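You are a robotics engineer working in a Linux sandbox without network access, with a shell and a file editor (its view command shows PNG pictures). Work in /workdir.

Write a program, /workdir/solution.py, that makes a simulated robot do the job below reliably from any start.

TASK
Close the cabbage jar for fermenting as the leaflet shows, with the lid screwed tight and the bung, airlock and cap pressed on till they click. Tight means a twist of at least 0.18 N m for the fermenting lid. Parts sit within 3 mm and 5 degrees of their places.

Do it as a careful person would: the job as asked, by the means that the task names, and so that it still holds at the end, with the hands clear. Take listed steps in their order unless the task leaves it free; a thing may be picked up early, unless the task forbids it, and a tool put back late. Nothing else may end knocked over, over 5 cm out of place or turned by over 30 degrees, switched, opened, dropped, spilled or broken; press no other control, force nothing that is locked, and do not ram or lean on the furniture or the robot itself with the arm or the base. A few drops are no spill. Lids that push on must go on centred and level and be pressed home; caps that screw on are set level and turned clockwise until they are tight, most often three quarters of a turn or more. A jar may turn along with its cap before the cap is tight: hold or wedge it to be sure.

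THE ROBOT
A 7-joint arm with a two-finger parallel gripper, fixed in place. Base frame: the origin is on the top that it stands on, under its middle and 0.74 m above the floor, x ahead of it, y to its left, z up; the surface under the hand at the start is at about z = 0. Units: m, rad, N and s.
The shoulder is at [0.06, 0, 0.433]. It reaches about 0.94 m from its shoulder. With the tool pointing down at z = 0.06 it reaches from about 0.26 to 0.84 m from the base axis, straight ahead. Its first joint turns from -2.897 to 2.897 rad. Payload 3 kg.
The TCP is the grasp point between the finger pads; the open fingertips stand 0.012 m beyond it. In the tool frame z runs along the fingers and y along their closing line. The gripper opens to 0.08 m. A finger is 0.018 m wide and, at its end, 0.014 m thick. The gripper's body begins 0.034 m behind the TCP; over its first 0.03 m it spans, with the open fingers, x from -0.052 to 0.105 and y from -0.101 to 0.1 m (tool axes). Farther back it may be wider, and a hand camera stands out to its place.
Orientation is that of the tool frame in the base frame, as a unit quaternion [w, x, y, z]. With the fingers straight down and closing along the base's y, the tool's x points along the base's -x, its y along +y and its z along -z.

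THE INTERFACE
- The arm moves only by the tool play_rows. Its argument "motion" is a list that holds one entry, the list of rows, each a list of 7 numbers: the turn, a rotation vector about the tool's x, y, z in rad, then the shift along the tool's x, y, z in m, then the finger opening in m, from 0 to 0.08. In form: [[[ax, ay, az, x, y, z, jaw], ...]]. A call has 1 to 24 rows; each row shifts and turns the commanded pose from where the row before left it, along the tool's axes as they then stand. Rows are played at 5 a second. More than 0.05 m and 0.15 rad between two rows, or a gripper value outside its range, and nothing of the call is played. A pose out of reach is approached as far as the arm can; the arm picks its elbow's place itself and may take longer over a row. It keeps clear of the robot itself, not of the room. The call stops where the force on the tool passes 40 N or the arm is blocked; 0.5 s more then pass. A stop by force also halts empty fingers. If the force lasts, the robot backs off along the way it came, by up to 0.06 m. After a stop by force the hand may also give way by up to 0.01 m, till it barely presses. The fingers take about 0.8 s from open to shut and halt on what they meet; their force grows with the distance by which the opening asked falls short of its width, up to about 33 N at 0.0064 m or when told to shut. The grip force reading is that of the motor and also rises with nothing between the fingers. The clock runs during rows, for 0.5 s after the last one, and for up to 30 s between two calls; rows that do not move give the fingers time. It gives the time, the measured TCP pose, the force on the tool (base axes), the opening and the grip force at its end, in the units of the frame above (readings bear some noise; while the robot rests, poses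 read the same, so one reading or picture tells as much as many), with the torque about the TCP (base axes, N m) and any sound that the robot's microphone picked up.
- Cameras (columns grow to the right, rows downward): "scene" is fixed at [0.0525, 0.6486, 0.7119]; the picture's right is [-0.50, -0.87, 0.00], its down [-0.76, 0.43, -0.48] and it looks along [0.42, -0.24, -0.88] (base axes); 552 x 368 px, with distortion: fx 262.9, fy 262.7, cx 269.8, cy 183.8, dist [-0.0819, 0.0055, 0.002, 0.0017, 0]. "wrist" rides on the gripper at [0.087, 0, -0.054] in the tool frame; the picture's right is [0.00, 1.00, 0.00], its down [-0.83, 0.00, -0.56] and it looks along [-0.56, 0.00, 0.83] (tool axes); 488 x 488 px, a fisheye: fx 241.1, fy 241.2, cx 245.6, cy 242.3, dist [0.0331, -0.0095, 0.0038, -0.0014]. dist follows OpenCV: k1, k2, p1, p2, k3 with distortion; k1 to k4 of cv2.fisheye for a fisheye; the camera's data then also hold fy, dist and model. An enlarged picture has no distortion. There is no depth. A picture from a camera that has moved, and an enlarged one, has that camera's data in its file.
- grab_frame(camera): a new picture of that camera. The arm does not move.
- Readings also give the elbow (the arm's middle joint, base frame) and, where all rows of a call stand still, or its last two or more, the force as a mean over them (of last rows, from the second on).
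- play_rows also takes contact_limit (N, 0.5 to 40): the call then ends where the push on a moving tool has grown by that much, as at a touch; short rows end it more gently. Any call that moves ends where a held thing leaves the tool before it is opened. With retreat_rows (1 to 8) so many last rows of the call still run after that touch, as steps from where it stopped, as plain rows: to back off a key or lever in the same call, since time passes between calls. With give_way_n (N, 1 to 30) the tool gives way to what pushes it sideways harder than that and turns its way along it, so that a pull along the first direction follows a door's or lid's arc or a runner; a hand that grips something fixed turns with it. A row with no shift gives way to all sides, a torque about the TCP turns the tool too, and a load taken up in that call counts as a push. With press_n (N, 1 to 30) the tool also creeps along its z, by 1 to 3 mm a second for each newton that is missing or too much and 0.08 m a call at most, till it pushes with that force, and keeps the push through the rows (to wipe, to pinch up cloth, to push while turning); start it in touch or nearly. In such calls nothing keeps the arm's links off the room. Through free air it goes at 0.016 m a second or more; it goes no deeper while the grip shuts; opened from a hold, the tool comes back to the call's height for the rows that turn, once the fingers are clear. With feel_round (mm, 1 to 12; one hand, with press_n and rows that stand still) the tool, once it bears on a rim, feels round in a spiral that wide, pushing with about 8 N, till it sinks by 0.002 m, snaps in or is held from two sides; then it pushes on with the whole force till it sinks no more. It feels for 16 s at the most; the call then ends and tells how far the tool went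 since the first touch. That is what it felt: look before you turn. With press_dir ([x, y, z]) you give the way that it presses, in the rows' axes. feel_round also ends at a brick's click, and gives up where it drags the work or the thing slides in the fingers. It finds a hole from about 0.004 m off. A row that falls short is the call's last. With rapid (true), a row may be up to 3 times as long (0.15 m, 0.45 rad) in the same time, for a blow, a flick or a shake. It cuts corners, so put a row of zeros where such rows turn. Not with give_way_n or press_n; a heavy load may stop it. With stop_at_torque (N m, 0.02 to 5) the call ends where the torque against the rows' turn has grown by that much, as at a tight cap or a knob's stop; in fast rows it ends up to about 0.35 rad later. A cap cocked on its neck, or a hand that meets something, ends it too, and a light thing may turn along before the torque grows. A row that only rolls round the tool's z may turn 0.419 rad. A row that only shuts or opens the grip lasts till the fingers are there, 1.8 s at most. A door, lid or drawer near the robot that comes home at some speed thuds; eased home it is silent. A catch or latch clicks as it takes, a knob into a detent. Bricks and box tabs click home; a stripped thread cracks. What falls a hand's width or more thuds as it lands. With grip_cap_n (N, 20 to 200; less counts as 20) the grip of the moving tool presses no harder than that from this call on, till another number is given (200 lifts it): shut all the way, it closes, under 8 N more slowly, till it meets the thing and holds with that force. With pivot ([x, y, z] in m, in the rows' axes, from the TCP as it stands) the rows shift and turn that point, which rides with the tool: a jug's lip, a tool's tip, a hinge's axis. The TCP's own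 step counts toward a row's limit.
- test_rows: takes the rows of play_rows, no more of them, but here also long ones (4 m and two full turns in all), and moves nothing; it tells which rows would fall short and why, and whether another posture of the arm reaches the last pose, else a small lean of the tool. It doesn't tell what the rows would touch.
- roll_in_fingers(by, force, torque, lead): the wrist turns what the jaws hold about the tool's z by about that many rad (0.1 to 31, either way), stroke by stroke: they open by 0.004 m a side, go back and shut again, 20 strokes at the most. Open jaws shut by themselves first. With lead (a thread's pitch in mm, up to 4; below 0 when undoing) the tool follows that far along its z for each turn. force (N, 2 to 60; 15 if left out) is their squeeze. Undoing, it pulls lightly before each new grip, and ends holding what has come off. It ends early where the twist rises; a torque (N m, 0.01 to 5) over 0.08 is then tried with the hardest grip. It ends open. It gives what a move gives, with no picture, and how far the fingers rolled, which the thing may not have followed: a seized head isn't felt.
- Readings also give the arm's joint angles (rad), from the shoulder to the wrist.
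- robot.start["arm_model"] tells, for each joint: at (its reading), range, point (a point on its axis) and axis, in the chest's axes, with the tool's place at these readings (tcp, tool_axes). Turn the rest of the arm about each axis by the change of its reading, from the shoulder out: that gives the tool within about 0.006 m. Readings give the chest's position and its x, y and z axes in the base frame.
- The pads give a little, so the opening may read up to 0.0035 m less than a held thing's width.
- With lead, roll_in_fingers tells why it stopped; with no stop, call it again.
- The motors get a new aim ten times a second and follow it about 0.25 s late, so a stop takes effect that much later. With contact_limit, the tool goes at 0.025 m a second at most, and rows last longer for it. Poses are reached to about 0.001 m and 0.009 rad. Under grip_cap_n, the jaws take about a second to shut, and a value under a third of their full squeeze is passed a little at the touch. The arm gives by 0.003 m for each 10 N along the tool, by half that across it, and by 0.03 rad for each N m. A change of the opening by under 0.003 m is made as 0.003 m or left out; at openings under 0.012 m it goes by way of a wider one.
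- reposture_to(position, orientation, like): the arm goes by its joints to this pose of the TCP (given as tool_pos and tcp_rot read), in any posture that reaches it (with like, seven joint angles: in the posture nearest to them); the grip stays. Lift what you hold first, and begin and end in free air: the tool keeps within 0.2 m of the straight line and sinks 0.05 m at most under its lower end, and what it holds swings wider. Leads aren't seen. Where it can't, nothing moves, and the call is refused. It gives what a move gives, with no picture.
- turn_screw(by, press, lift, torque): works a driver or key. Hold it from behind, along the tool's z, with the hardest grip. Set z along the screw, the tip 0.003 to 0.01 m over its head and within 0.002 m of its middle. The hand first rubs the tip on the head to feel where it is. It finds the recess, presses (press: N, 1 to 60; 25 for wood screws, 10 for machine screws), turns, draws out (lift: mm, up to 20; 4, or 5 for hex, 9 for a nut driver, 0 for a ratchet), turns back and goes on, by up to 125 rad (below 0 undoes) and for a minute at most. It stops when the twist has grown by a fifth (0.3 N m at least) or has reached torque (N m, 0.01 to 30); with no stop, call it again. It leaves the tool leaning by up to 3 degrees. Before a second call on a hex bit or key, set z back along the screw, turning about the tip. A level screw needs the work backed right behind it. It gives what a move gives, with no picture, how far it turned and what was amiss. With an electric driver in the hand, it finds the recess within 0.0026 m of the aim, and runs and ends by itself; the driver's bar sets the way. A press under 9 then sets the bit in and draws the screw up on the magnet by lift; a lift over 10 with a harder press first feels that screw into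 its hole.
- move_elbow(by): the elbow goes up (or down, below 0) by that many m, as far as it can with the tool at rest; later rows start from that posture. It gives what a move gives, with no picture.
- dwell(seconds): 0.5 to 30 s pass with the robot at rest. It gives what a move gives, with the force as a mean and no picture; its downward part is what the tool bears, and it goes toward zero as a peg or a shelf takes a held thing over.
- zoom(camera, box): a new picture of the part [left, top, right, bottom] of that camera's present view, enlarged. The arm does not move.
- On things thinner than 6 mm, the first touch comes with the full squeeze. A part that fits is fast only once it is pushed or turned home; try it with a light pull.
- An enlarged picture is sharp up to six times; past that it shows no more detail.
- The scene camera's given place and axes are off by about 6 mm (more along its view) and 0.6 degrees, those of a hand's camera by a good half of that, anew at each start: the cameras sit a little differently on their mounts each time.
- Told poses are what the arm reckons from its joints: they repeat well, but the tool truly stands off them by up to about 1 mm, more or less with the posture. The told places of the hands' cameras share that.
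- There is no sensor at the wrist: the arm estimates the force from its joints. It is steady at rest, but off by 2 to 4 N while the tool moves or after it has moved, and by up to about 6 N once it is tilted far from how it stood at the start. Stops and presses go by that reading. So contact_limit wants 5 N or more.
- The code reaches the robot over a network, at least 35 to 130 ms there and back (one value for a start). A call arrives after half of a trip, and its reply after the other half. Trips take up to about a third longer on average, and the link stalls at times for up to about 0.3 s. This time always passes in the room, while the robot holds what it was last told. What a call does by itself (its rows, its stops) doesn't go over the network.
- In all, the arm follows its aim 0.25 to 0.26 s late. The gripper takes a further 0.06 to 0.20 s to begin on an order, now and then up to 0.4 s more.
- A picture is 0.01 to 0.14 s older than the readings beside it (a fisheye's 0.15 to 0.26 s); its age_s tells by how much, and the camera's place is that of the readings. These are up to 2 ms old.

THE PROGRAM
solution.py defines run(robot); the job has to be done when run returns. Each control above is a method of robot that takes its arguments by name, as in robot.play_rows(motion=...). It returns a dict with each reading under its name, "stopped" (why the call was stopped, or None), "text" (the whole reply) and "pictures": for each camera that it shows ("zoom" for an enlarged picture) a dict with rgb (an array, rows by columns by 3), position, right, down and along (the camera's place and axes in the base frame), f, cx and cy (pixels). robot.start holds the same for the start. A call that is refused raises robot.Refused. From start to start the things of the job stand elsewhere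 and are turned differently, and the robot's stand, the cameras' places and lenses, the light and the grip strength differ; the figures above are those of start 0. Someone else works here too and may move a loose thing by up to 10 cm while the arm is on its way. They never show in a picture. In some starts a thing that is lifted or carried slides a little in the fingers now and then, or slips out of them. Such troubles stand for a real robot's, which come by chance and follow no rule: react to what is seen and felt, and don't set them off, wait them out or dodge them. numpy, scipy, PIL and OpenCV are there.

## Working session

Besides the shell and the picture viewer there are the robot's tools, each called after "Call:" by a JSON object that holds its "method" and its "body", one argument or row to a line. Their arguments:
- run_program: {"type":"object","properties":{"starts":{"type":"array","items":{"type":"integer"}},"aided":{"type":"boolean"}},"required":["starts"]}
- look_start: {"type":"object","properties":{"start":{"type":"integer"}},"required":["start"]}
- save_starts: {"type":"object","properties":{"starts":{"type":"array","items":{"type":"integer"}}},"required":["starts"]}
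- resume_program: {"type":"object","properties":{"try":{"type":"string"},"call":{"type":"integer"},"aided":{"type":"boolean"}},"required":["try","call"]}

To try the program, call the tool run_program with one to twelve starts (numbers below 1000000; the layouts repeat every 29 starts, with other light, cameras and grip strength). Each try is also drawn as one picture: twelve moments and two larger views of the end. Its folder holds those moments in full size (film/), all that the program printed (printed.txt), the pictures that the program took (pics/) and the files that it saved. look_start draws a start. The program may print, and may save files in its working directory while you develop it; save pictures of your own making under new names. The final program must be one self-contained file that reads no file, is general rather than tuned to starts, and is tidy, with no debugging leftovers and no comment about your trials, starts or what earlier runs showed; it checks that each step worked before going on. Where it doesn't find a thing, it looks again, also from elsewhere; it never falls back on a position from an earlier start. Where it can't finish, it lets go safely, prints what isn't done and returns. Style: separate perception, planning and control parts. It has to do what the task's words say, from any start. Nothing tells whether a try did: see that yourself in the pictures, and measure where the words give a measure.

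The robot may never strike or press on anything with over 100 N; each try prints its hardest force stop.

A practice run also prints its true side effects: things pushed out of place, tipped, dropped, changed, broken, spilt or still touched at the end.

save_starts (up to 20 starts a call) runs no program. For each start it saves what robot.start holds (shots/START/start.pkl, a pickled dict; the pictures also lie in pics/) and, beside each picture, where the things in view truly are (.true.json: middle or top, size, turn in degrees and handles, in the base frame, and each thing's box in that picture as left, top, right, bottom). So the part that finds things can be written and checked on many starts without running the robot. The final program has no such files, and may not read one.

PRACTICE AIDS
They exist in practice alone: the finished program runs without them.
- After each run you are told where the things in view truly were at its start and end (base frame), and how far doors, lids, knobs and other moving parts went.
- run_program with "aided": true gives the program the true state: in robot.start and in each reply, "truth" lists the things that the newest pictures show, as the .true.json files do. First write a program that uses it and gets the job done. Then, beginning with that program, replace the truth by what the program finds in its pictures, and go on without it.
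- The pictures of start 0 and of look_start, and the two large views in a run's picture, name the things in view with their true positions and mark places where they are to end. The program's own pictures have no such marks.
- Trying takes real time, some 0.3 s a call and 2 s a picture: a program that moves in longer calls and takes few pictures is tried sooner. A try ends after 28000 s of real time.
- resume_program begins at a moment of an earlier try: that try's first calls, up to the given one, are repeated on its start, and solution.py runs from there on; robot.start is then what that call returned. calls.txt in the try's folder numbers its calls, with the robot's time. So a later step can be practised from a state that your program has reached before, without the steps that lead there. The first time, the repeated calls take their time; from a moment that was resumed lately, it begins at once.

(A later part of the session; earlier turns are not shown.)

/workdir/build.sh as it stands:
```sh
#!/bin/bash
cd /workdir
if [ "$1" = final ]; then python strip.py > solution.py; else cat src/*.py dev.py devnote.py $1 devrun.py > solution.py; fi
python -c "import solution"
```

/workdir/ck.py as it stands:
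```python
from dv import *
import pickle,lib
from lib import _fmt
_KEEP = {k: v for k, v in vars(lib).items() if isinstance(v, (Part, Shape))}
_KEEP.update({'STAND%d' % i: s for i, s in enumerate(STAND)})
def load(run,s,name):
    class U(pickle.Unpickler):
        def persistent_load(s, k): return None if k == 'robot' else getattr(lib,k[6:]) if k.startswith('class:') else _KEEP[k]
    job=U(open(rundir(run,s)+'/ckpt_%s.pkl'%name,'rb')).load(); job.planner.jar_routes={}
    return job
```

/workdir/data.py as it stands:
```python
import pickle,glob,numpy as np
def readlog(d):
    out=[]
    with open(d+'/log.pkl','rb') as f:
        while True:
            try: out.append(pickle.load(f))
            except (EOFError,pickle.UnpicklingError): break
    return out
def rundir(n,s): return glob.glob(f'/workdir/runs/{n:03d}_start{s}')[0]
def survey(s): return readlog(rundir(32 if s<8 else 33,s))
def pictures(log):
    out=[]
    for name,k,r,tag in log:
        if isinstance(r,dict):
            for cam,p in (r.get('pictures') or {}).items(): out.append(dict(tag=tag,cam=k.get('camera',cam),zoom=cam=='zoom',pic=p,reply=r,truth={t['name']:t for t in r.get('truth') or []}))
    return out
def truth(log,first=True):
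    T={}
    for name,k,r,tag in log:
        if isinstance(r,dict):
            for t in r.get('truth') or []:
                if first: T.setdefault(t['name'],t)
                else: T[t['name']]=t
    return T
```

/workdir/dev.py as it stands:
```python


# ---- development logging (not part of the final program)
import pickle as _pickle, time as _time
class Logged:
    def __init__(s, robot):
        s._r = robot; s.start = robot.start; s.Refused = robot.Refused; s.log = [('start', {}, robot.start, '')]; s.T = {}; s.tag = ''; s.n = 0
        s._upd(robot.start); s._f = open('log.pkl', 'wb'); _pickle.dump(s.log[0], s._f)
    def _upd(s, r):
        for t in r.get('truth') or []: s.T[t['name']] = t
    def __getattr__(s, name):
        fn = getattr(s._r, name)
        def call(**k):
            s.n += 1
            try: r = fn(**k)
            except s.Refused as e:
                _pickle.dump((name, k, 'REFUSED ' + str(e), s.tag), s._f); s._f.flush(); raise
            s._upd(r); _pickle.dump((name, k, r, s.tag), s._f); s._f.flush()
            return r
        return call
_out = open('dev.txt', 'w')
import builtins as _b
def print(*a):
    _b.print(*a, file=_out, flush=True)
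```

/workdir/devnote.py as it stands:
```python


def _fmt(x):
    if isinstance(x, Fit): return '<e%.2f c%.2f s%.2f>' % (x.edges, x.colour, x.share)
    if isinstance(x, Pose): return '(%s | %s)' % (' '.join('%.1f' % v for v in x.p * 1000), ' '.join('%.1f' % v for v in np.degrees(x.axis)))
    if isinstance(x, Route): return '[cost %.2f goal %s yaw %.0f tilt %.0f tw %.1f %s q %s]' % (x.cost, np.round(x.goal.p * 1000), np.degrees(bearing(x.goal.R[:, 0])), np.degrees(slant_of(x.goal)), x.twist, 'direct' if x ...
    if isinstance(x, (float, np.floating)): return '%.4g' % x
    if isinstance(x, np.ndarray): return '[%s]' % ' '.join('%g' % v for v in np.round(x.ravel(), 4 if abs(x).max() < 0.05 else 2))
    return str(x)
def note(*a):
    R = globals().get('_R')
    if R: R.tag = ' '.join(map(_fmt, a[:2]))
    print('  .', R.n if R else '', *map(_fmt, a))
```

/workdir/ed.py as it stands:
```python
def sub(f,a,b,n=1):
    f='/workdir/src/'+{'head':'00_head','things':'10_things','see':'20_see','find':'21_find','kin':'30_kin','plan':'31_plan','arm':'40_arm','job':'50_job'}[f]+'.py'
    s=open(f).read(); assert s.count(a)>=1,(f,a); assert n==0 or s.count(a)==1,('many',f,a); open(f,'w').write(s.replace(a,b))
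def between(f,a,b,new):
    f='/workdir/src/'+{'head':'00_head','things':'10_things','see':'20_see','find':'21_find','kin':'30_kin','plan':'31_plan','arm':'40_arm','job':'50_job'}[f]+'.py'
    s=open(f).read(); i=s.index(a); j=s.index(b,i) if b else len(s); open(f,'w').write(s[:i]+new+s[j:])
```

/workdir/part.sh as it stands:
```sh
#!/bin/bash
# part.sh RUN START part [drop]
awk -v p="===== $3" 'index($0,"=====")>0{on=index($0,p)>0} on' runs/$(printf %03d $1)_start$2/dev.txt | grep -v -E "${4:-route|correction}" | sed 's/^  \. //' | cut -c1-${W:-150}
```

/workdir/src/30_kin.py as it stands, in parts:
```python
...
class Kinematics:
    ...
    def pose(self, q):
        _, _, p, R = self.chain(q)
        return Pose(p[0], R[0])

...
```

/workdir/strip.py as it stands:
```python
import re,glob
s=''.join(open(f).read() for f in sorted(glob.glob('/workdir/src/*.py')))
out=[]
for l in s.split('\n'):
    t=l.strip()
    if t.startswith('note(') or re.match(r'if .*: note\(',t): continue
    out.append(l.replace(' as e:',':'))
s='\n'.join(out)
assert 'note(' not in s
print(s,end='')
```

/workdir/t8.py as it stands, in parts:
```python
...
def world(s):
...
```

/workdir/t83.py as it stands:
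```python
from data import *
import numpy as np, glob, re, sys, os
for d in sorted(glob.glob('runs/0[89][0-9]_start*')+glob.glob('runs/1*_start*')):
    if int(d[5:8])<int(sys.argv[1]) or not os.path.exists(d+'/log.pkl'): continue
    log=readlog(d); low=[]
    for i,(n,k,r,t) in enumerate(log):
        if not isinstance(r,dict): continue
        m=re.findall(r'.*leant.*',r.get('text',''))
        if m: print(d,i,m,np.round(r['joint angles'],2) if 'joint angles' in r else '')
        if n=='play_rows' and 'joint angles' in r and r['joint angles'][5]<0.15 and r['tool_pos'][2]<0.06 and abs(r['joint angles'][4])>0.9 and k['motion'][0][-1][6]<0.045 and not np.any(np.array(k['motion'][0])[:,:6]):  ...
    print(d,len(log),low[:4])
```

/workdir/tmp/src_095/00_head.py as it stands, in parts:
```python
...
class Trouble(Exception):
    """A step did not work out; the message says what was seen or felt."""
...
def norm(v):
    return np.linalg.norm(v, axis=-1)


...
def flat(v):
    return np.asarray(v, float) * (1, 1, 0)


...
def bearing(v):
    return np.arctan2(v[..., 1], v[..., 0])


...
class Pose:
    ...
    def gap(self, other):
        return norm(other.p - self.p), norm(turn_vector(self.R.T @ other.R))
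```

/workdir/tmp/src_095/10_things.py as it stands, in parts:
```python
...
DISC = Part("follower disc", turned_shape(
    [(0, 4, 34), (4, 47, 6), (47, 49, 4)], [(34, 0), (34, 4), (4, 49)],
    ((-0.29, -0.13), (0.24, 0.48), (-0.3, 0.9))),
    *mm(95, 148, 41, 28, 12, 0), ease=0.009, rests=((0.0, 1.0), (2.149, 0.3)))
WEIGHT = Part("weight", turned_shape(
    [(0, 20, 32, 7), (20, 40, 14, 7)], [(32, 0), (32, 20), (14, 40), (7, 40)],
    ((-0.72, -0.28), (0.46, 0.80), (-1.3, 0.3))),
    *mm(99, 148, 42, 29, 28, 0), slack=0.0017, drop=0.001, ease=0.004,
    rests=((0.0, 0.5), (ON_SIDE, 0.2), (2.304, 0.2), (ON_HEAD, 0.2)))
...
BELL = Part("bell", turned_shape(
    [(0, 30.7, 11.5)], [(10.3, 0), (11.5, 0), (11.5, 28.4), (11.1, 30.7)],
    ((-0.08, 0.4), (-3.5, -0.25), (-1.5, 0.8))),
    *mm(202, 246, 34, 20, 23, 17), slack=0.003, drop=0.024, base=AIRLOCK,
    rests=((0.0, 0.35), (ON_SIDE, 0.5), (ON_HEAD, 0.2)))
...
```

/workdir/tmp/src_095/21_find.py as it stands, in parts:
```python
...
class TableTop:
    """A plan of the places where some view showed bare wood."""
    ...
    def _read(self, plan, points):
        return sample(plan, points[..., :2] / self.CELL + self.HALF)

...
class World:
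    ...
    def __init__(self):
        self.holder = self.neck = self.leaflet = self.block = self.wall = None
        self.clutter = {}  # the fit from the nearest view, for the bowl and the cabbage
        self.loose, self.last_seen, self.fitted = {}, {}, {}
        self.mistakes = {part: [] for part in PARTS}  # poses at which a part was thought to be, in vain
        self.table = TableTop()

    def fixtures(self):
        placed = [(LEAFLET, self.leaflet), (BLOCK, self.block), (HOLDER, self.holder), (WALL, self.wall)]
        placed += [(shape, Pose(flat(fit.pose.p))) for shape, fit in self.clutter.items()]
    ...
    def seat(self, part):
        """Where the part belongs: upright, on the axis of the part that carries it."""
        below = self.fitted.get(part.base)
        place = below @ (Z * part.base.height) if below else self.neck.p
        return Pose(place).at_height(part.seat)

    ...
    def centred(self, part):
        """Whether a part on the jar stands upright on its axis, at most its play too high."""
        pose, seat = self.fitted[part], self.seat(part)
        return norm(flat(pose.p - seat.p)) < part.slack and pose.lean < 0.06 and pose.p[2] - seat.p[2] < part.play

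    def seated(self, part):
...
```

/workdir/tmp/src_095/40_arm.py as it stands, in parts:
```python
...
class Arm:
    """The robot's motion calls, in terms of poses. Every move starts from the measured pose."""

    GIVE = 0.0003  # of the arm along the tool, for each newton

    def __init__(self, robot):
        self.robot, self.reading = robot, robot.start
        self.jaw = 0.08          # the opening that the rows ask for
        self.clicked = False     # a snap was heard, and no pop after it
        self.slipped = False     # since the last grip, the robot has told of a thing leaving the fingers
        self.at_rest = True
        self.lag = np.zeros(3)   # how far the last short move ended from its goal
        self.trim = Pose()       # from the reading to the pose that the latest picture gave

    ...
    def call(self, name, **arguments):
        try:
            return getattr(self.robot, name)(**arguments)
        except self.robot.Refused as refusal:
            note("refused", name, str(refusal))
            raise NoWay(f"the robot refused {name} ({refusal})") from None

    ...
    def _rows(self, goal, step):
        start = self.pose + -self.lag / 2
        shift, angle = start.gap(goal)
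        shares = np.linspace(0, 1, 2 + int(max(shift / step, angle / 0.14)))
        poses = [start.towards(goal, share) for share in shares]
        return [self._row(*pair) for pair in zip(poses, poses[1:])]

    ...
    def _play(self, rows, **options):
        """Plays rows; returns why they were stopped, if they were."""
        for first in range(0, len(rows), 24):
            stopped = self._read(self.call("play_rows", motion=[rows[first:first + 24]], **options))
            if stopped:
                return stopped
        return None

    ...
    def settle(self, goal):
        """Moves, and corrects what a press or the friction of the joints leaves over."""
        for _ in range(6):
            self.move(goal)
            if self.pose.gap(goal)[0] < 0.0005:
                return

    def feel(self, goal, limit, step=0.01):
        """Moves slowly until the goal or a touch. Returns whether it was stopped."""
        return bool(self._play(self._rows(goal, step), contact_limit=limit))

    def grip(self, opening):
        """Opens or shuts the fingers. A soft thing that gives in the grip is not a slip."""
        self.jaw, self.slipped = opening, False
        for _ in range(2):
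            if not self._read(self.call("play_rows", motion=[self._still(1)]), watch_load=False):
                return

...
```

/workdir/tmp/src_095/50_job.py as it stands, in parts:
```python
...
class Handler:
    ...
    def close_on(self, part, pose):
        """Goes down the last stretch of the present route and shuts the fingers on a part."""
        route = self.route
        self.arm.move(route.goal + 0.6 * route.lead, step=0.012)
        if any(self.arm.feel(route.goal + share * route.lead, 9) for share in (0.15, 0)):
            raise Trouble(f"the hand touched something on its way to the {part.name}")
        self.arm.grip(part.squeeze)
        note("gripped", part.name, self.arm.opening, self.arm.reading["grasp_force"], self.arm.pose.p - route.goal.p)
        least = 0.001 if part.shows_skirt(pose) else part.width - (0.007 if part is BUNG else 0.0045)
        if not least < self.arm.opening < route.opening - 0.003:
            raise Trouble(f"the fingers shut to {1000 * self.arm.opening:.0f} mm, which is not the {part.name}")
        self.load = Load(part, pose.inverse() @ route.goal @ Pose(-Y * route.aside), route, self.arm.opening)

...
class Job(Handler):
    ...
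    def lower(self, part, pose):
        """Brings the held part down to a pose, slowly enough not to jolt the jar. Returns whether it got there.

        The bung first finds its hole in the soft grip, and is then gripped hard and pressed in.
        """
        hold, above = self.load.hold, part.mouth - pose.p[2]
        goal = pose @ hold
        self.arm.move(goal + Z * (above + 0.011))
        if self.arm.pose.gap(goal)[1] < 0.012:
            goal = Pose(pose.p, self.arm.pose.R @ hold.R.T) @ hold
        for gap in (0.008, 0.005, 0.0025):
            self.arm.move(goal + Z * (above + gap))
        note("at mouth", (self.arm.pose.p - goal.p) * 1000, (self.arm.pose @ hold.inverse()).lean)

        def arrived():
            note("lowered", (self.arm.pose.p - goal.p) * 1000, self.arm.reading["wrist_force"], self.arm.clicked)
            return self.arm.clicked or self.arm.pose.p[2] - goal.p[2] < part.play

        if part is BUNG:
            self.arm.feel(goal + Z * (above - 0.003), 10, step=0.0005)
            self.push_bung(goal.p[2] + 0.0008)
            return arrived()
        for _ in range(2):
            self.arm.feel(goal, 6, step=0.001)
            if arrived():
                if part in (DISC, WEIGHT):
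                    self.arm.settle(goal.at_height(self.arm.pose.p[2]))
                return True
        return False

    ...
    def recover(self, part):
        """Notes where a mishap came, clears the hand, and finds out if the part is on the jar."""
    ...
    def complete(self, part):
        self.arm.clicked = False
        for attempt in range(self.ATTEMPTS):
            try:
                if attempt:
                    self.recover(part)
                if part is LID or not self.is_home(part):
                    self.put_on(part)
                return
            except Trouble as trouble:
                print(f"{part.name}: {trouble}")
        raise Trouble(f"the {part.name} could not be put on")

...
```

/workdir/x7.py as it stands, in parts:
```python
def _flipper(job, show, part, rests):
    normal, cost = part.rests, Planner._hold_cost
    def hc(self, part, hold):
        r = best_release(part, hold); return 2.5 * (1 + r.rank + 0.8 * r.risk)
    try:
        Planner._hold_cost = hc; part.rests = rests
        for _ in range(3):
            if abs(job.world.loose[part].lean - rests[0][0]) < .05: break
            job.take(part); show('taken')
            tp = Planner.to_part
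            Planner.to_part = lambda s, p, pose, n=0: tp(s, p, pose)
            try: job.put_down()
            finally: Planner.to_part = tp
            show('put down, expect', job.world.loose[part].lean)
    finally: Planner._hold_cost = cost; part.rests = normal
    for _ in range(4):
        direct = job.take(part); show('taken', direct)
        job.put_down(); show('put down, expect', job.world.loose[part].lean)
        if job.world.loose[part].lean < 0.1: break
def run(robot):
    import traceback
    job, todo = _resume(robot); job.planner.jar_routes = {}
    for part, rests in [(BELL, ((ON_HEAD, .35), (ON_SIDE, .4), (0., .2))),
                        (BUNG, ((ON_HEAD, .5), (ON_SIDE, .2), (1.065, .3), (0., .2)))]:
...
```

```bash
cd /workdir && python - <<'E'
from ed import *
sub('arm','''        return bool(self._play(self._rows(goal, step), contact_limit=limit))
''','''        for _ in range(4):
            rows = self._rows(goal, step)
            if self._play(rows[:self.ROWS], contact_limit=limit):
                return True
            if len(rows) <= self.ROWS:
                break
        return False
''')
sub('arm','''        for first in range(0, len(rows), 24):
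            stopped = self._read(self.call("play_rows", motion=[rows[first:first + 24]], **options))''','''        for first in range(0, len(rows), self.ROWS):
            stopped = self._read(self.call("play_rows", motion=[rows[first:first + self.ROWS]], **options))''')
sub('arm','''    GIVE = 0.0003  # of the arm along the tool, for each newton
''','''    GIVE = 0.0003  # of the arm along the tool, for each newton
    ROWS = 24      # in one call
''')
sub('job','''                if part in (DISC, WEIGHT):
                    self.arm.settle(goal.at''','''                if part in (DISC, WEIGHT, BELL):
                    self.arm.settle(goal.at''')
sub('job','''        self.arm.grip(part.squeeze)
        note("gripped"''','''        if self.arm.pose.gap(route.goal)[0] > 0.005:
            raise Trouble(f"the arm cannot reach down to the {part.name}")
        self.arm.grip(part.squeeze)
        note("gripped"''')
sub('find','''        pose, seat = self.fitted[part], self.seat(part)
        return norm(flat(pose.p - seat.p)) < part.slack and pose.lean < 0.06 and pose.p[2] - seat.p[2] < part.play
''','''        pose, seat, slack = self.fitted[part], self.seat(part), min(part.slack + self.leeway, 0.003)
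        return norm(flat(pose.p - seat.p)) < slack and pose.lean < 0.06 and pose.p[2] - seat.p[2] < part.play
''')
sub('find','''        self.table = TableTop()

    def fixtures''','''        self.table = TableTop()
        self.leeway = 0.0  # how much further off its axis a part may stand, now that it has proved hard to centre

    def fixtures''')
sub('job','''            try:
                if attempt:
                    self.recover(part)
''','''            self.world.leeway = 0.0002 * attempt
            try:
                if attempt:
                    self.recover(part)
''')
E
./build.sh; awk 'length>120 && !/note\(/' src/*.py
```

```text
(no output)
```

Call:
{"method": "run_program", "body": {
  "starts": [141,142,143,144,165]
}}

```text
start 141: the program ran to its end; ended at 649 s after 400 calls; force stops 0; side effects: none; picture: runs/099_start141/film.png
truly, at the start (base frame, m): follower disc middle [0.112, 0.573, 0.025], turned 70.0 degrees; stoneware weight middle [0.263, 0.657, 0.02], turned 9.0 degrees; rim seal middle [0.096, 0.741, 0.006], turned 166.0 degrees; airlock bell middle [0.092, 0.43, 0.016], turned 32.0 degrees; fermenting lid middle [0.365, 0.645, 0.021], turned 0.0 degrees; rubber bung middle [0.155, 0.382, 0.011], turned -116.0 degrees; airlock middle [0.36, 0.017, 0.017], turned 25.0 degrees; airlock cap middle [0.393, 0.323, 0.008], turned -85.0 degrees; leaflet middle [0.546, 0.47, 0.133], turned -88.0 degrees; drying block middle [0.24, 0.13, 0.011], turned -90.0 degrees; kraut spoon middle [0.63, 0.06, 0.008], turned -78.0 degrees; cabbage jar middle [0.255, 0.46, 0.079], turned -90.0 degrees; green cabbage middle [0.59, -0.12, 0.068], turned -90.0 degrees
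truly, at the end (base frame, m): airlock bell middle [0.256, 0.46, 0.217], turned 16.0 degrees; fermenting lid middle [0.255, 0.46, 0.151], turned 48.0 degrees; rubber bung middle [0.255, 0.46, 0.173], turned 41.0 degrees; airlock middle [0.255, 0.46, 0.206], turned 54.0 degrees; airlock cap middle [0.255, 0.46, 0.243], turned -100.0 degrees; cabbage jar middle [0.255, 0.46, 0.079], turned -95.0 degrees; leaflet middle [0.546, 0.47, 0.133], turned -88.0 degrees
The jar is closed.

start 142: the program ran to its end; ended at 720 s after 433 calls; force stops 0; side effects: none; picture: runs/099_start142/film.png
truly, at the start (base frame, m): follower disc middle [0.302, 0.171, 0.025], turned 171.0 degrees; stoneware weight middle [0.438, 0.129, 0.02], turned 131.0 degrees; rim seal middle [0.641, 0.379, 0.006], turned 123.0 degrees; airlock bell middle [0.258, 0.109, 0.016], turned -134.0 degrees; fermenting lid middle [0.578, 0.185, 0.021], turned -133.0 degrees; rubber bung middle [0.325, -0.081, 0.011], turned -137.0 degrees; airlock middle [0.05, -0.228, 0.017], turned -131.0 degrees; airlock cap middle [0.09, -0.327, 0.008], turned 91.0 degrees; leaflet middle [0.553, -0.192, 0.133], turned -131.0 degrees; cabbage jar middle [0.364, 0.004, 0.079], turned -135.0 degrees
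truly, at the end (base frame, m): follower disc middle [0.364, 0.003, 0.119], turned 106.0 degrees; stoneware weight middle [0.363, 0.003, 0.119], turned -97.0 degrees; airlock bell middle [0.366, 0.003, 0.218], turned -105.0 degrees; fermenting lid middle [0.364, 0.003, 0.151], turned -55.0 degrees; rubber bung middle [0.364, 0.003, 0.173], turned -49.0 degrees; airlock middle [0.365, 0.003, 0.207], turned -140.0 degrees; airlock cap middle [0.365, 0.003, 0.243], turned 61.0 degrees; cabbage jar middle [0.364, 0.003, 0.079], turned -139.0 degrees; leaflet middle [0.553, -0.192, 0.133], turned -131.0 degrees; drying block middle [0.135, -0.131, 0.011], turned -144.0 degrees
bung: it slipped out of the fingers
The jar is closed.

start 143: the program ran to its end; ended at 641 s after 390 calls; force stops 0; side effects: none; picture: runs/099_start143/film.png
truly, at the start (base frame, m): follower disc middle [0.426, 0.306, 0.025], turned 30.0 degrees; stoneware weight middle [0.305, 0.25, 0.02], turned -153.0 degrees; rim seal middle [0.605, 0.475, 0.006], turned -135.0 degrees; airlock bell middle [0.259, -0.032, 0.016], turned -134.0 degrees; fermenting lid middle [0.558, 0.268, 0.021], turned 142.0 degrees; rubber bung middle [0.226, -0.204, 0.011], turned 72.0 degrees; airlock middle [0.317, -0.176, 0.017], turned -81.0 degrees; airlock cap middle [0.207, 0.152, 0.008], turned -87.0 degrees; cabbage jar middle [0.364, 0.074, 0.079], turned -135.0 degrees; leaflet middle [0.612, -0.08, 0.133], turned -131.0 degrees
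truly, at the end (base frame, m): follower disc middle [0.364, 0.072, 0.119], turned 85.0 degrees; airlock bell middle [0.365, 0.076, 0.217], turned -149.0 degrees; fermenting lid middle [0.364, 0.074, 0.151], turned -6.0 degrees; rubber bung middle [0.364, 0.074, 0.173], turned 78.0 degrees; airlock middle [0.364, 0.075, 0.206], turned 16.0 degrees; airlock cap middle [0.365, 0.075, 0.243], turned -87.0 degrees; cabbage jar middle [0.364, 0.074, 0.079], turned -140.0 degrees; leaflet middle [0.612, -0.08, 0.133], turned -131.0 degrees
The jar is closed.

start 144: the program ran to its end; ended at 742 s after 449 calls; force stops 0; side effects: none; picture: runs/099_start144/film.png
truly, at the start (base frame, m): follower disc middle [0.551, 0.328, 0.025], turned -135.0 degrees; stoneware weight middle [0.439, 0.488, 0.02], turned -62.0 degrees; rim seal middle [0.589, 0.581, 0.006], turned 124.0 degrees; airlock bell middle [0.32, 0.083, 0.016], turned -43.0 degrees; fermenting lid middle [0.303, 0.342, 0.021], turned 14.0 degrees; rubber bung middle [0.361, 0.111, 0.011], turned -136.0 degrees; airlock middle [0.338, 0.18, 0.017], turned 120.0 degrees; airlock cap middle [0.325, -0.096, 0.008], turned -85.0 degrees
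truly, at the end (base frame, m): follower disc middle [0.435, 0.216, 0.119], turned 85.0 degrees; stoneware weight middle [0.435, 0.215, 0.119], turned 84.0 degrees; airlock bell middle [0.437, 0.216, 0.217], turned -28.0 degrees; fermenting lid middle [0.435, 0.216, 0.151], turned 62.0 degrees; rubber bung middle [0.435, 0.216, 0.173], turned -36.0 degrees; airlock middle [0.436, 0.216, 0.207], turned 16.0 degrees; airlock cap middle [0.436, 0.216, 0.243], turned -175.0 degrees; cabbage jar middle [0.435, 0.216, 0.079], turned -140.0 degrees; leaflet middle [0.667, 0.167, 0.133], turned -132.0 degrees
airlock: the fingers shut to 25 mm, which is not the airlock
The jar is closed.

start 165: the program ran to its end; ended at 838 s after 501 calls; force stops 0; side effects: none; picture: runs/099_start165/film.png
truly, at the start (base frame, m): follower disc middle [0.654, 0.151, 0.025], turned -137.0 degrees; stoneware weight middle [0.221, 0.058, 0.02], turned 19.0 degrees; rim seal middle [0.433, -0.024, 0.006], turned -118.0 degrees; airlock bell middle [0.216, -0.186, 0.016], turned -117.0 degrees; fermenting lid middle [0.415, 0.154, 0.021], turned 142.0 degrees; rubber bung middle [0.194, -0.132, 0.011], turned -143.0 degrees; airlock middle [0.254, -0.223, 0.017], turned -131.0 degrees; airlock cap middle [-0.055, -0.216, 0.008], turned -129.0 degrees
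truly, at the end (base frame, m): follower disc middle [0.293, -0.068, 0.119], turned 37.0 degrees; stoneware weight middle [0.293, -0.068, 0.119], turned -90.0 degrees; airlock bell middle [0.294, -0.067, 0.218], turned -27.0 degrees; fermenting lid middle [0.293, -0.067, 0.151], turned -50.0 degrees; rubber bung middle [0.294, -0.067, 0.173], turned -55.0 degrees; airlock middle [0.294, -0.067, 0.207], turned 0.0 degrees; airlock cap middle [0.295, -0.067, 0.243], turned -10.0 degrees; cabbage jar middle [0.293, -0.067, 0.079], turned -140.0 degrees; leaflet middle [0.556, -0.196, 0.133], turned -146.0 degrees
The jar is closed.
```

View /workdir/runs/099_start142/film.png

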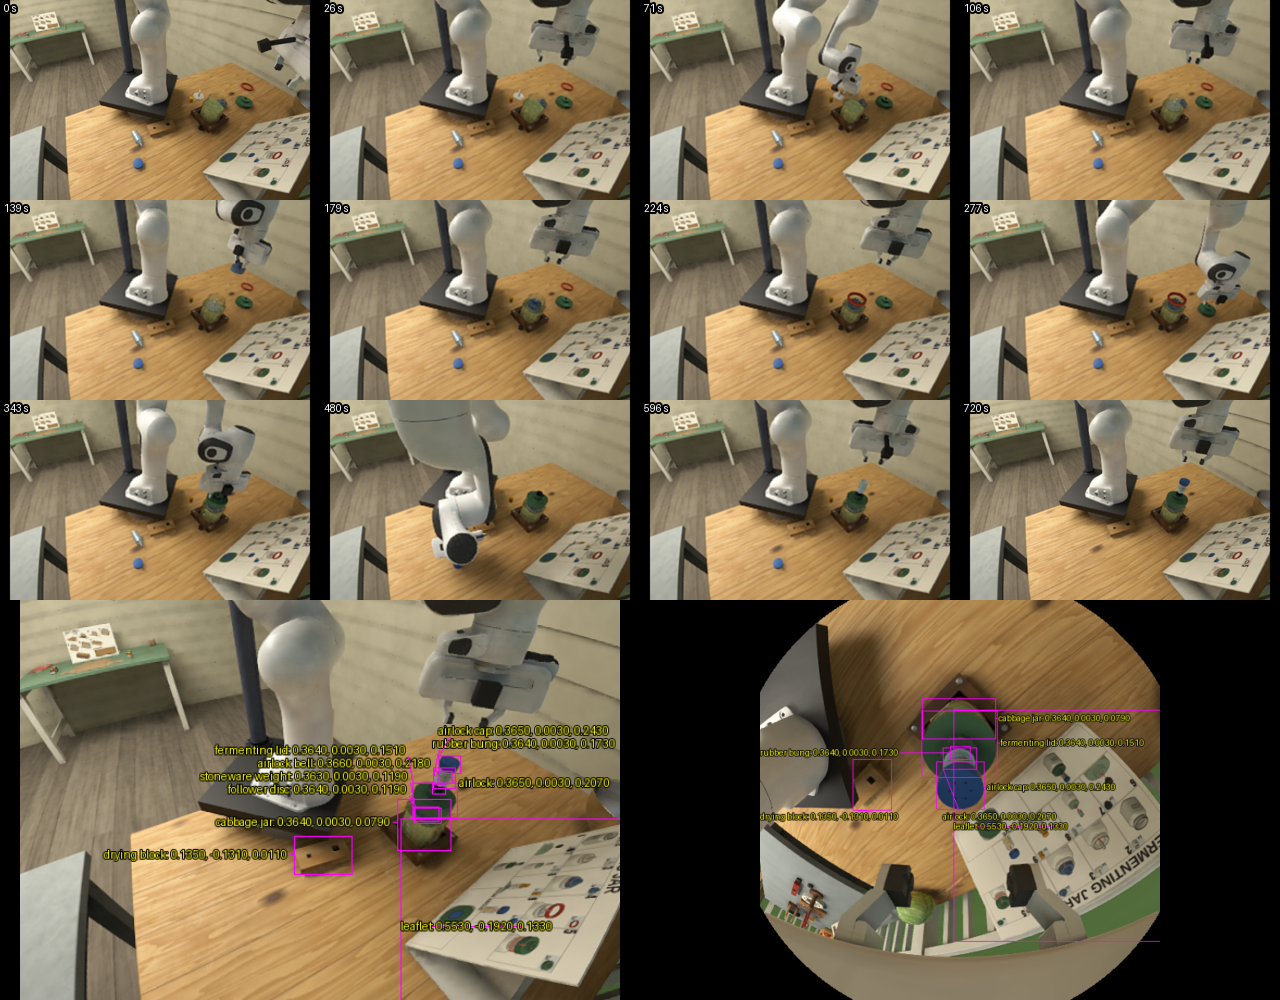

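```bash
cd /workdir && cat > t87.py <<'E'
from ck import *
import builtins
for name in ('follower disc','bung','cap'):
    job=load(99,142,name); w=job.world
    builtins.print(name, w.block and (w.block.p.round(3), np.degrees(bearing(w.block.R[:,0])).round()), {p.name:q.p.round(3).tolist() for p,q in w.loose.items()})
E
python t87.py; grep -n "gone\|located" runs/099_start142/dev.txt | cut -c1-140; python t83.py 96 | grep leant; W=150 ./part.sh 99 144 airlock "pressed\|eased" | head -24
```

```text
14:  . 25 located follower disc <e0.88 c1.00 s1.00> (302.4 168.7 0.0 | 0.0 0.0 57.3) 1
15:  . 25 located weight <e0.90 c0.71 s1.00> (437.7 127.0 0.0 | 0.0 0.0 57.3) 1
16:  . 25 located rim seal <e0.86 c0.90 s1.00> (641.0 376.4 0.0 | 0.0 0.0 57.3) 1
17:  . 25 located lid <e0.90 c0.59 s1.00> (578.5 182.6 0.0 | 0.0 0.0 57.3) 1
18:  . 25 located bung <e0.84 c0.81 s1.00> (324.2 -82.3 -0.0 | 0.0 0.0 57.3) 1
19:  . 25 located airlock <e0.77 c0.52 s1.00> (77.9 -253.6 17.0 | -43.0 37.9 0.0) 1
20:  . 25 located bell <e0.91 c0.88 s1.00> (257.2 108.3 -0.0 | 0.0 0.0 57.3) 1
21:  . 25 located cap <e0.98 c0.76 s1.00> (88.9 -326.6 0.0 | 0.0 0.0 57.3) 1
68:  . 152 located lid <e0.80 c0.51 s1.00> (582.8 119.2 0.0 | 0.0 0.0 57.3) 1
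265 ===== airlock
265 route [cost 12.79 goal [326. 183.  18.] yaw -179 tilt -20 tw 0.0 REGRIP q [ 2.2 -1.2 -1.3  2.5 -1.5  1.4  1.6]] (-1, -1)
275 close look airlock <e0.91 c0.65 s1.00> 1.6<e0.91 c0.65 s1.00> 1.6<e0.91 c0.65 s1.00>
275 correction 0.003524 0.02049 0.003354
275 route [cost 10.71 goal [321. 194.  17.] yaw 165 tilt -0 tw 0.0 REGRIP q [ 0.6 -0.5 -0.   2.8 -0.   0.8  0.9]] (-1, -1)
285 close look airlock <e0.92 c0.67 s1.00> 1.6<e0.92 c0.66 s1.00> 1.6<e0.92 c0.66 s1.00>
285 correction 0.001388 0.0002516 0.002484
289 gripped airlock 0.0254 1.3 [-0.001 -0.0003 0.0004]
airlock: the fingers shut to 25 mm, which is not the airlock
292 route [cost 13.34 goal [325. 185.  18.] yaw 180 tilt -20 tw 0.0 REGRIP q [ 2.3 -1.2 -1.3  2.5 -1.5  1.5  1.7]] (-1, -1)
301 close look airlock <e0.90 c0.65 s1.00> 1.6<e0.90 c0.65 s1.00> 1.6<e0.70 c0.47 s1.00> 1.6<e0.90 c0.65 s1.00>
301 correction 0.009198 0.3117 0.005095
301 route [cost 8.41 goal [352. 172.  39.] yaw -132 tilt -20 tw 0.0 REGRIP q [ 0.5 -0.2 -0.3  2.6  0.4  0.5 -1. ]] (-1, -1)
311 close look airlock <e0.92 c0.65 s1.00> 1.6<e0.92 c0.65 s1.00> 1.6<e0.92 c0.65 s1.00> 1.6<e0.92 c0.65 s1.00>
311 correction 0.001701 0.001652 0.004539
315 gripped airlock 0.061 41.2 [-0.0002 0.0002 -0.0002]
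316 route [cost 0.42 goal [312. 452.  38.] yaw -120 tilt 0 tw 0.0 direct q [ 1.1 -0.   0.   2.3  0.   0.9  0. ]] (-1, -1)
326 route [cost 1.25 goal [318. 440.  18.] yaw 150 tilt 46 tw 0.0 direct q [ 0.8  0.2 -0.1  2.2  0.8  1.3  0.8]] (-1, -1)
334 close look airlock <e0.95 c0.50 s1.00> 1.6<e0.95 c0.50 s1.00> 1.6<e0.95 c0.50 s1.00>
334 correction 0.00495 0.003594 0.05
338 gripped airlock 0.0327 24.6 [0 0.0003 0.0004]
339 route [cost 0.42 goal [437. 216. 226.] yaw 30 tilt -44 tw 0.0 direct q [ 0.5  0.2 -0.   1.9 -0.   1.8 -3.1]] (-2, -4)
346 in hand airlock <e0.82 c0.41 s0.69> shift [-0.43 0.32 0.07] turn [-0.09 0.25 0.08]
350 at mouth [-0.5 -0.01 19.77] 0.001637
Traceback (most recent call last):
  File "/workdir/t87.py", line 4, in <module>
    job=load(99,142,name); w=job.world
  File "/workdir/ck.py", line 9, in load
    job=U(open(rundir(run,s)+'/ckpt_%s.pkl'%name,'rb')).load(); job.planner.jar_routes={}
          ~~~~^^^^^^^^^^^^^^^^^^^^^^^^^^^^^^^^^^^^^^^^
FileNotFoundError: [Errno 2] No such file or directory: '/workdir/runs/099_start142/ckpt_follower disc.pkl'
```

```bash
cd /workdir && cat src/20_see.py; cat strip.py
```

```text
# ======================================================================================
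# Perception
# ======================================================================================

class Camera:
    """What this start has taught about a camera: its mounting error and its colour cast."""

    def __init__(self):
        self.error = np.zeros(6)
        self.wood_seen = []

    @property
    def wood(self):
        return np.median(self.wood_seen, 0) if self.wood_seen else np.array([0.24, -0.45, 4.95])


class View:
    """A picture with its geometry. hand lists the robot's own solids in front of it."""

    def __init__(self, picture, camera, hand=()):
        self.camera, self.hand = camera, list(hand)
        axes = np.transpose([picture["right"], picture["down"], picture["along"]])
        self.told = Pose(picture["position"], Rotation.from_matrix(axes).as_matrix())
        self.focal = np.array([picture["f"], picture.get("fy", picture["f"])], float)
        self.centre = np.array([picture["cx"], picture["cy"]], float)
        self.fisheye = picture.get("model") == "fisheye"
        self.dist = np.array(picture.get("dist", np.zeros(5)), float)
        self.rgb = np.ascontiguousarray(picture["rgb"], np.uint8)
        self.size = np.array(self.rgb.shape[1::-1])
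        red, green, blue = np.moveaxis(np.log(cv2.GaussianBlur(
            self.rgb.astype(np.float32), (0, 0), 0.6) + 6), 2, 0)
        self.tint = np.stack([red - green, blue - green, green], -1)
        self.cache = {}

    def learn_wood(self):
        woody = ((self.tint > (0.12, -0.9, 4.0)) & (self.tint < (0.5, -0.22, 6.0))).all(-1)
        if woody.mean() > 0.05:
            self.camera.wood_seen.append(np.median(self.tint[woody], 0))

    def pose(self, error=None):
        error = self.camera.error if error is None else error
        return self.told @ Pose(error[:3], turn(error[3:]))

    @property
    def eye(self):
        return self.pose().p

    @property
    def tool(self):
        """The pose of the tool that carries the camera; steadier than the arm's own reading."""
        return self.told @ CAMERA.inverse()

    def unscreened(self):
        """This view, for looking at the hand itself."""
        view = copy.copy(self)
        view.hand = []
        return view

    def pixel_size(self, point):
        """The length at a point that one pixel spans."""
        return norm(point - self.eye) / self.focal[0]

    def project(self, points, error=None):
        """Pixel coordinates; far outside the picture for points that the lens cannot see."""
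        local = self.pose(error).local(points)
        across = np.maximum(norm(local[..., :2]), 1e-9)
        angle = np.arctan2(across, local[..., 2])
        if self.fisheye:
            bent = angle * np.polyval([*self.dist[::-1], 1], angle ** 2)
            plane = local[..., :2] * (bent / across)[..., None]
        else:
            plane = local[..., :2] / np.maximum(local[..., 2:], 1e-6)
            if self.dist.any():
                k1, k2, p1, p2, k3 = self.dist
                r2 = (plane ** 2).sum(-1, keepdims=True)
                plane = (plane * (1 + r2 * (k1 + r2 * (k2 + r2 * k3)) + 2 * (plane @ (p2, p1))[..., None])
                         + r2 * (p2, p1))
        return np.where((angle < 1.06)[..., None], plane * self.focal + self.centre, -1e4)

    def at_height(self, pixels, z):
        """The points at height z that the pixels look at (NaN above the horizon)."""
        plane = ((np.reshape(pixels, (-1, 2)) - self.centre) / self.focal)[:, None]
        undistort = cv2.fisheye.undistortPoints if self.fisheye else cv2.undistortPoints
        plane = undistort(plane, np.eye(3), self.dist)[:, 0]
        pose = self.pose()
        rays = np.c_[plane, np.ones(len(plane))] @ pose.R.T
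        length = np.where(rays[:, 2] < -0.05, (z - pose.p[2]) / np.minimum(rays[:, 2], -0.05), np.nan)
        return pose.p + rays * length[:, None]

    def contains(self, pixels, border=2):
        return ((pixels >= border) & (pixels <= self.size - 1 - border)).all(-1)

    def shows(self, points, screens=()):
        """Whether the points are in the picture, and behind neither the hand nor a screen."""
        shown, eye = self.contains(self.project(points)), self.eye
        for solid in [*self.hand, *screens]:
            shown &= ~solid.hides(points, eye)
        return shown

    def _cached(self, key, make):
        if key not in self.cache:
            self.cache[key] = make()
        return self.cache[key]

    def likeness(self, colour, blur=0):
        """How well each pixel matches a colour range, 0 to 1."""
        def make():
            if blur:
                return cv2.GaussianBlur(self.likeness(colour), (0, 0), blur)
            low, high = np.transpose(colour) + self.camera.wood
            depth = np.minimum(self.tint - low, high - self.tint) / (0.06, 0.08, 0.25)
            return np.clip(depth + 0.5, 0, 1).min(-1).astype(np.float32)
        return self._cached((colour, blur), make)

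    @property
    def lab(self):
        return self._cached("lab", lambda: cv2.GaussianBlur(
            cv2.cvtColor(self.rgb, cv2.COLOR_RGB2LAB) * np.float32([0.6, 1, 1]), (0, 0), 0.8))

    def edge_field(self, blur):
        """Saturated structure tensor (xx, xy, yy), spread out so that near misses score."""
        def make():
            if blur:
                return cv2.GaussianBlur(self.edge_field(0), (0, 0), blur) * np.float32(np.sqrt(blur))
            gx, gy = (cv2.Sobel(self.lab, -1, *order, scale=1 / 8) for order in ((1, 0), (0, 1)))
            tensor = np.stack([(a * b).sum(-1) for a, b in ((gx, gx), (gx, gy), (gy, gy))], -1)
            return tensor / (tensor[..., :1] + tensor[..., 2:] + 16)
        return self._cached(("edges", blur), make)

    def find_edges(self, pixels, normals, reach):
        """Offset along each normal to the best edge within reach, and that edge's contrast."""
        ticks = np.arange(-reach - 1.5, reach + 1.51, 0.5)
        line = pixels[:, None] + ticks[None, :, None] * normals[:, None]
        side = (normals[:, ::-1] * (1, -1))[:, None]
        profile = sum(sample(self.lab, line + k * side) for k in (-1.5, 0, 1.5)) / 3
        step = norm(profile[:, 4:] - profile[:, :-4])
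        before, here, after, ticks = step[:, :-2], step[:, 1:-1], step[:, 2:], ticks[3:-3]
        merit = (np.minimum(here, 20) * ((here >= before) & (here > after))
                 * np.exp(-0.5 * (ticks / (0.7 * reach)) ** 2))
        pick = np.arange(len(pixels)), merit.argmax(1)
        a, b, c = before[pick], here[pick], after[pick]
        offset = ticks[pick[1]] + 0.25 * (a - c) / np.minimum(a - 2 * b + c, -1e-6)
        found = merit[pick] > 0
        return np.where(found, offset, 0), np.where(found, b, 0)


def sample(image, pixels):
    """Bilinear lookup for any array of pixel coordinates; zero outside the picture."""
    points = np.reshape(pixels, (-1, 2)).astype(np.float32)
    padded = np.resize(points, (len(points) // 1024 + 1, 1024, 2))
    values = cv2.remap(image, padded, None, cv2.INTER_LINEAR).reshape(-1, *image.shape[2:])
    return values[:len(points)].reshape(*np.shape(pixels)[:-1], *image.shape[2:])


class Outline:
    """The points of a shape's edges that a view shows, in the shape's own frame."""

    def __init__(self, view, shape, pose, screens=()):
        eye = pose.local(view.eye)
        lines = shape.lines + [line for solid in shape.solids for line in self._flanks(solid, eye)]
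        points, tangents = (np.concatenate(column) for column in zip(*lines))
        sight = unit(eye - points)
        across = unit(np.cross(tangents, sight))
        way = np.linspace(0, 2, 81)[None, 1:, None] ** 2 * shape.size / 2 * sight[:, None]
        open_to_eye = distance(shape.solids, points[:, None] + way).min(1) > -3e-4
        through, margin = np.concatenate([way, -way], 1), np.clip(1.5 * view.pixel_size(pose.p), 0.001, 0.0015)
        covered = [distance(shape.solids, (points + side * margin * across)[:, None] + through).min(1) < 0
                   for side in (1, -1)]
        across[covered[0]] *= -1
        border = covered[0] != covered[1]
        keep = open_to_eye & view.shows(pose @ points, screens)
        self.share = keep.sum() / max(open_to_eye.sum(), 1)
        self.view, self.colour, self.points, self.border = view, shape.colour, points[keep], border[keep]
        self.pixels = view.project(pose @ self.points)
        along = unit(view.project(pose @ (points + 1e-4 * tangents)[keep]) - self.pixels)
        outward = view.project(pose @ (points + 1e-4 * across)[keep]) - self.pixels
        self.normals = along[:, ::-1] * (1, -1)
        self.normals *= np.where((self.normals * outward).sum(1) < 0, -1, 1)[:, None]

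    @staticmethod
    def _flanks(solid, eye):
        if not isinstance(solid, Tube) or solid.half[2] < 0.0035 or norm(eye[:2]) < 1.05 * solid.radius:
            return []
        heights = np.linspace(-0.8, 0.8, int(solid.half[2] / 0.001))[:, None] * solid.half[2] * Z
        spread = np.arccos(solid.radius / norm(eye[:2]))
        return [(solid.pose @ (solid.radius * heading(bearing(eye) + side * spread) + heights),
                 np.tile(Z, (len(heights), 1))) for side in (1, -1)]

    def edge_score(self, pixels, blur):
        nx, ny = self.normals.T
        weights = np.stack([nx * nx, 2 * nx * ny, ny * ny], -1)
        return (sample(self.view.edge_field(blur), pixels) * weights).sum(-1).mean(-1)

    def colour_score(self, pixels, blur, depth):
        """The shape's colour just inside its border, less that just outside."""
        if self.colour is None or not self.border.any():
            return np.zeros(pixels.shape[:-2])
        likeness, pixels = self.view.likeness(self.colour, blur), pixels[..., self.border, :]
        step = depth * self.normals[self.border]
        return (sample(likeness, pixels - step) - sample(likeness, pixels + step)).mean(-1)


@dataclass
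class Fit:
    pose: Pose
    pixel: float           # size of a pixel at the shape
    edges: float = 0.0     # share of the outline that lies on an edge in the picture
    colour: float = 0.0    # contrast of the shape's colour across its border
    share: float = 0.0     # share of the outline that nothing hides

    @property
    def score(self):
        return (self.edges + self.colour) / 2


class Matcher:
    """Fits a shape to one or more views, starting from a guess.

    spread gives the guess's uncertainty as three shifts and three turns, in the given axes and
    about the given pivot; a zero holds that freedom fixed.
    """

    def __init__(self, views, shape, guess, spread, axes=None, pivot=None, screens=()):
        self.views, self.shape, self.screens = views, shape, screens
        self.frame = Pose(guess.p if pivot is None else pivot, axes)
        self.guess = self.frame.inverse() @ guess
        self.spread = np.array(spread, float)
        self.pixel = views[0].pixel_size(guess.p)
        self.state, self.merit = np.zeros(6), 0.0

    @property
    def pose(self):
        change = self.state * self.spread
        return self.frame @ Pose(change[:3], turn(change[3:])) @ self.guess

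    def _outlines(self):
        outlines = (Outline(view, self.shape, self.pose, self.screens) for view in self.views)
        return [outline for outline in outlines if len(outline.points) > 10]

    def _pixels(self, outline, states):
        change = states * self.spread
        points = (self.guess @ outline.points) @ turn(change[:, 3:]).transpose(0, 2, 1)
        return outline.view.project(self.frame @ (points + change[:, None, :3]))

    def _likeness(self, outline, states, blur):
        pixels = self._pixels(outline, states)
        return outline.edge_score(pixels, blur) + outline.colour_score(pixels, blur, 1.5 * blur)

    def _misses(self, outline, reach):
        """For each outline point: how it moves with the state, its nearest edge, and the contrast."""
        pixels = self._pixels(outline, self.state + np.r_[np.zeros((1, 6)), 0.01 * np.eye(6)])
        slopes = ((pixels[1:] - pixels[0]) * outline.normals).sum(-1).T / 0.01
        return slopes, *outline.view.find_edges(pixels[0], outline.normals, np.ceil(reach))

    def search(self):
        """Random search from coarse to fine, on colour and edges."""
        stride = self.spread * np.repeat((1, self.shape.size / 2), 3) / self.pixel
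        random, reach, outlines = np.random.default_rng(0), stride.max(), self._outlines()
        count = min(60 * 2 ** np.count_nonzero(stride > 0.2 * reach), 700)
        while reach > 0.7 and outlines:
            blur = 2 ** int(np.clip(np.log2(reach / 2), 0, 3))
            states = random.normal(size=(count, 6)) * np.minimum(1, reach / np.maximum(stride, 1e-9))
            states = self.state + states * (stride > 0) * (np.arange(count) > 0)[:, None]
            score = np.mean([self._likeness(outline, states, blur) for outline in outlines], 0)
            score -= 0.006 * (states ** 2).sum(1)
            self.state, self.merit = states[score.argmax()], score.max()
            reach /= 2.2
        return self

    def refine(self):
        """Robust least squares on the distances to the nearest edges."""
        slack = max(0.6, 1.5e-4 / self.pixel)
        for reach in (5 * slack, 3 * slack):
            outlines = self._outlines()
            for _ in range(3 if outlines else 0):
                misses = [self._misses(outline, reach) for outline in outlines]
                slopes, offset, contrast = map(np.concatenate, zip(*misses))
                step = np.zeros(6)
                for _ in range(3):
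                    weight = np.clip(contrast / 8, 0, 1) / (1 + ((offset - slopes @ step) / slack) ** 2)
                    weighted = slopes.T * weight * 40 / len(weight) / slack ** 2
                    step = np.linalg.solve(weighted @ slopes + np.eye(6), weighted @ offset - self.state)
                self.state = self.state + step
        return self

    def result(self):
        slack, ratings = max(1.0, 4e-4 / self.pixel), []
        for outline in self._outlines():
            offset, contrast = outline.view.find_edges(outline.pixels, outline.normals, np.ceil(2 * slack))
            ratings.append(((np.clip(contrast / 3 - 0.7, 0, 1) * (abs(offset) <= slack)).mean(),
                            outline.colour_score(outline.pixels, 0, max(1.5, 0.001 / self.pixel)), outline.share))
        return Fit(self.pose, self.pixel, *(np.mean(ratings, 0) if ratings else ()))


def match(*args, **options):
    return Matcher(*args, **options).search().refine().result()


def on_table(shift, turn_spread=0.0):
    """The spread of something that can only slide and turn on the table."""
    return (shift, shift, 0, 0, 0, turn_spread)


def blobs(view, colour, z, area, wood_around=0.3):
    """Patches of a colour that have about the given area, if they lie at height z, and wood
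    around them. Gives each one's place and the heading of its longest extent."""
    mask = cv2.morphologyEx((view.likeness(colour) > 0.5).astype(np.uint8), cv2.MORPH_CLOSE, np.ones((3, 3)))
    count, labels, stats, centres = cv2.connectedComponentsWithStats(mask)
    found = []
    for label, place in zip(range(1, count), view.at_height(centres, z)[1:]):
        if not norm(flat(place)) < 1.15:
            continue
        pixel = view.pixel_size(place)
        if stats[label, 4] < 8 or not 0.15 < stats[label, 4] * pixel ** 2 / area < 4:
            continue
        if not view.shows(place):
            continue
        rows, columns = np.nonzero(labels == label)
        pixels = np.c_[columns, rows].astype(np.float32)
        hull = cv2.convexHull(pixels)[:, 0]
        around = hull + unit(hull - centres[label]) * max(3, 0.008 / pixel)
        around = np.linspace(around, np.roll(around, 1, 0), 4).reshape(-1, 2)
        if sample(view.likeness(WOOD), around).mean() < wood_around:
            continue
        points = view.at_height(pixels[::len(pixels) // 300 + 1], z)
        if np.isfinite(points).all():
            direction = np.linalg.eigh(np.cov(points.T))[1][:, -1]
            found.append((view.at_height((hull.min(0) + hull.max(0)) / 2, z)[0], bearing(direction)))
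    return found
import re,glob
s=''.join(open(f).read() for f in sorted(glob.glob('/workdir/src/*.py')))
out=[]
for l in s.split('\n'):
    t=l.strip()
    if t.startswith('note(') or re.match(r'if .*: note\(',t): continue
    out.append(l.replace(' as e:',':'))
s='\n'.join(out)
assert 'note(' not in s
print(s,end='')
```

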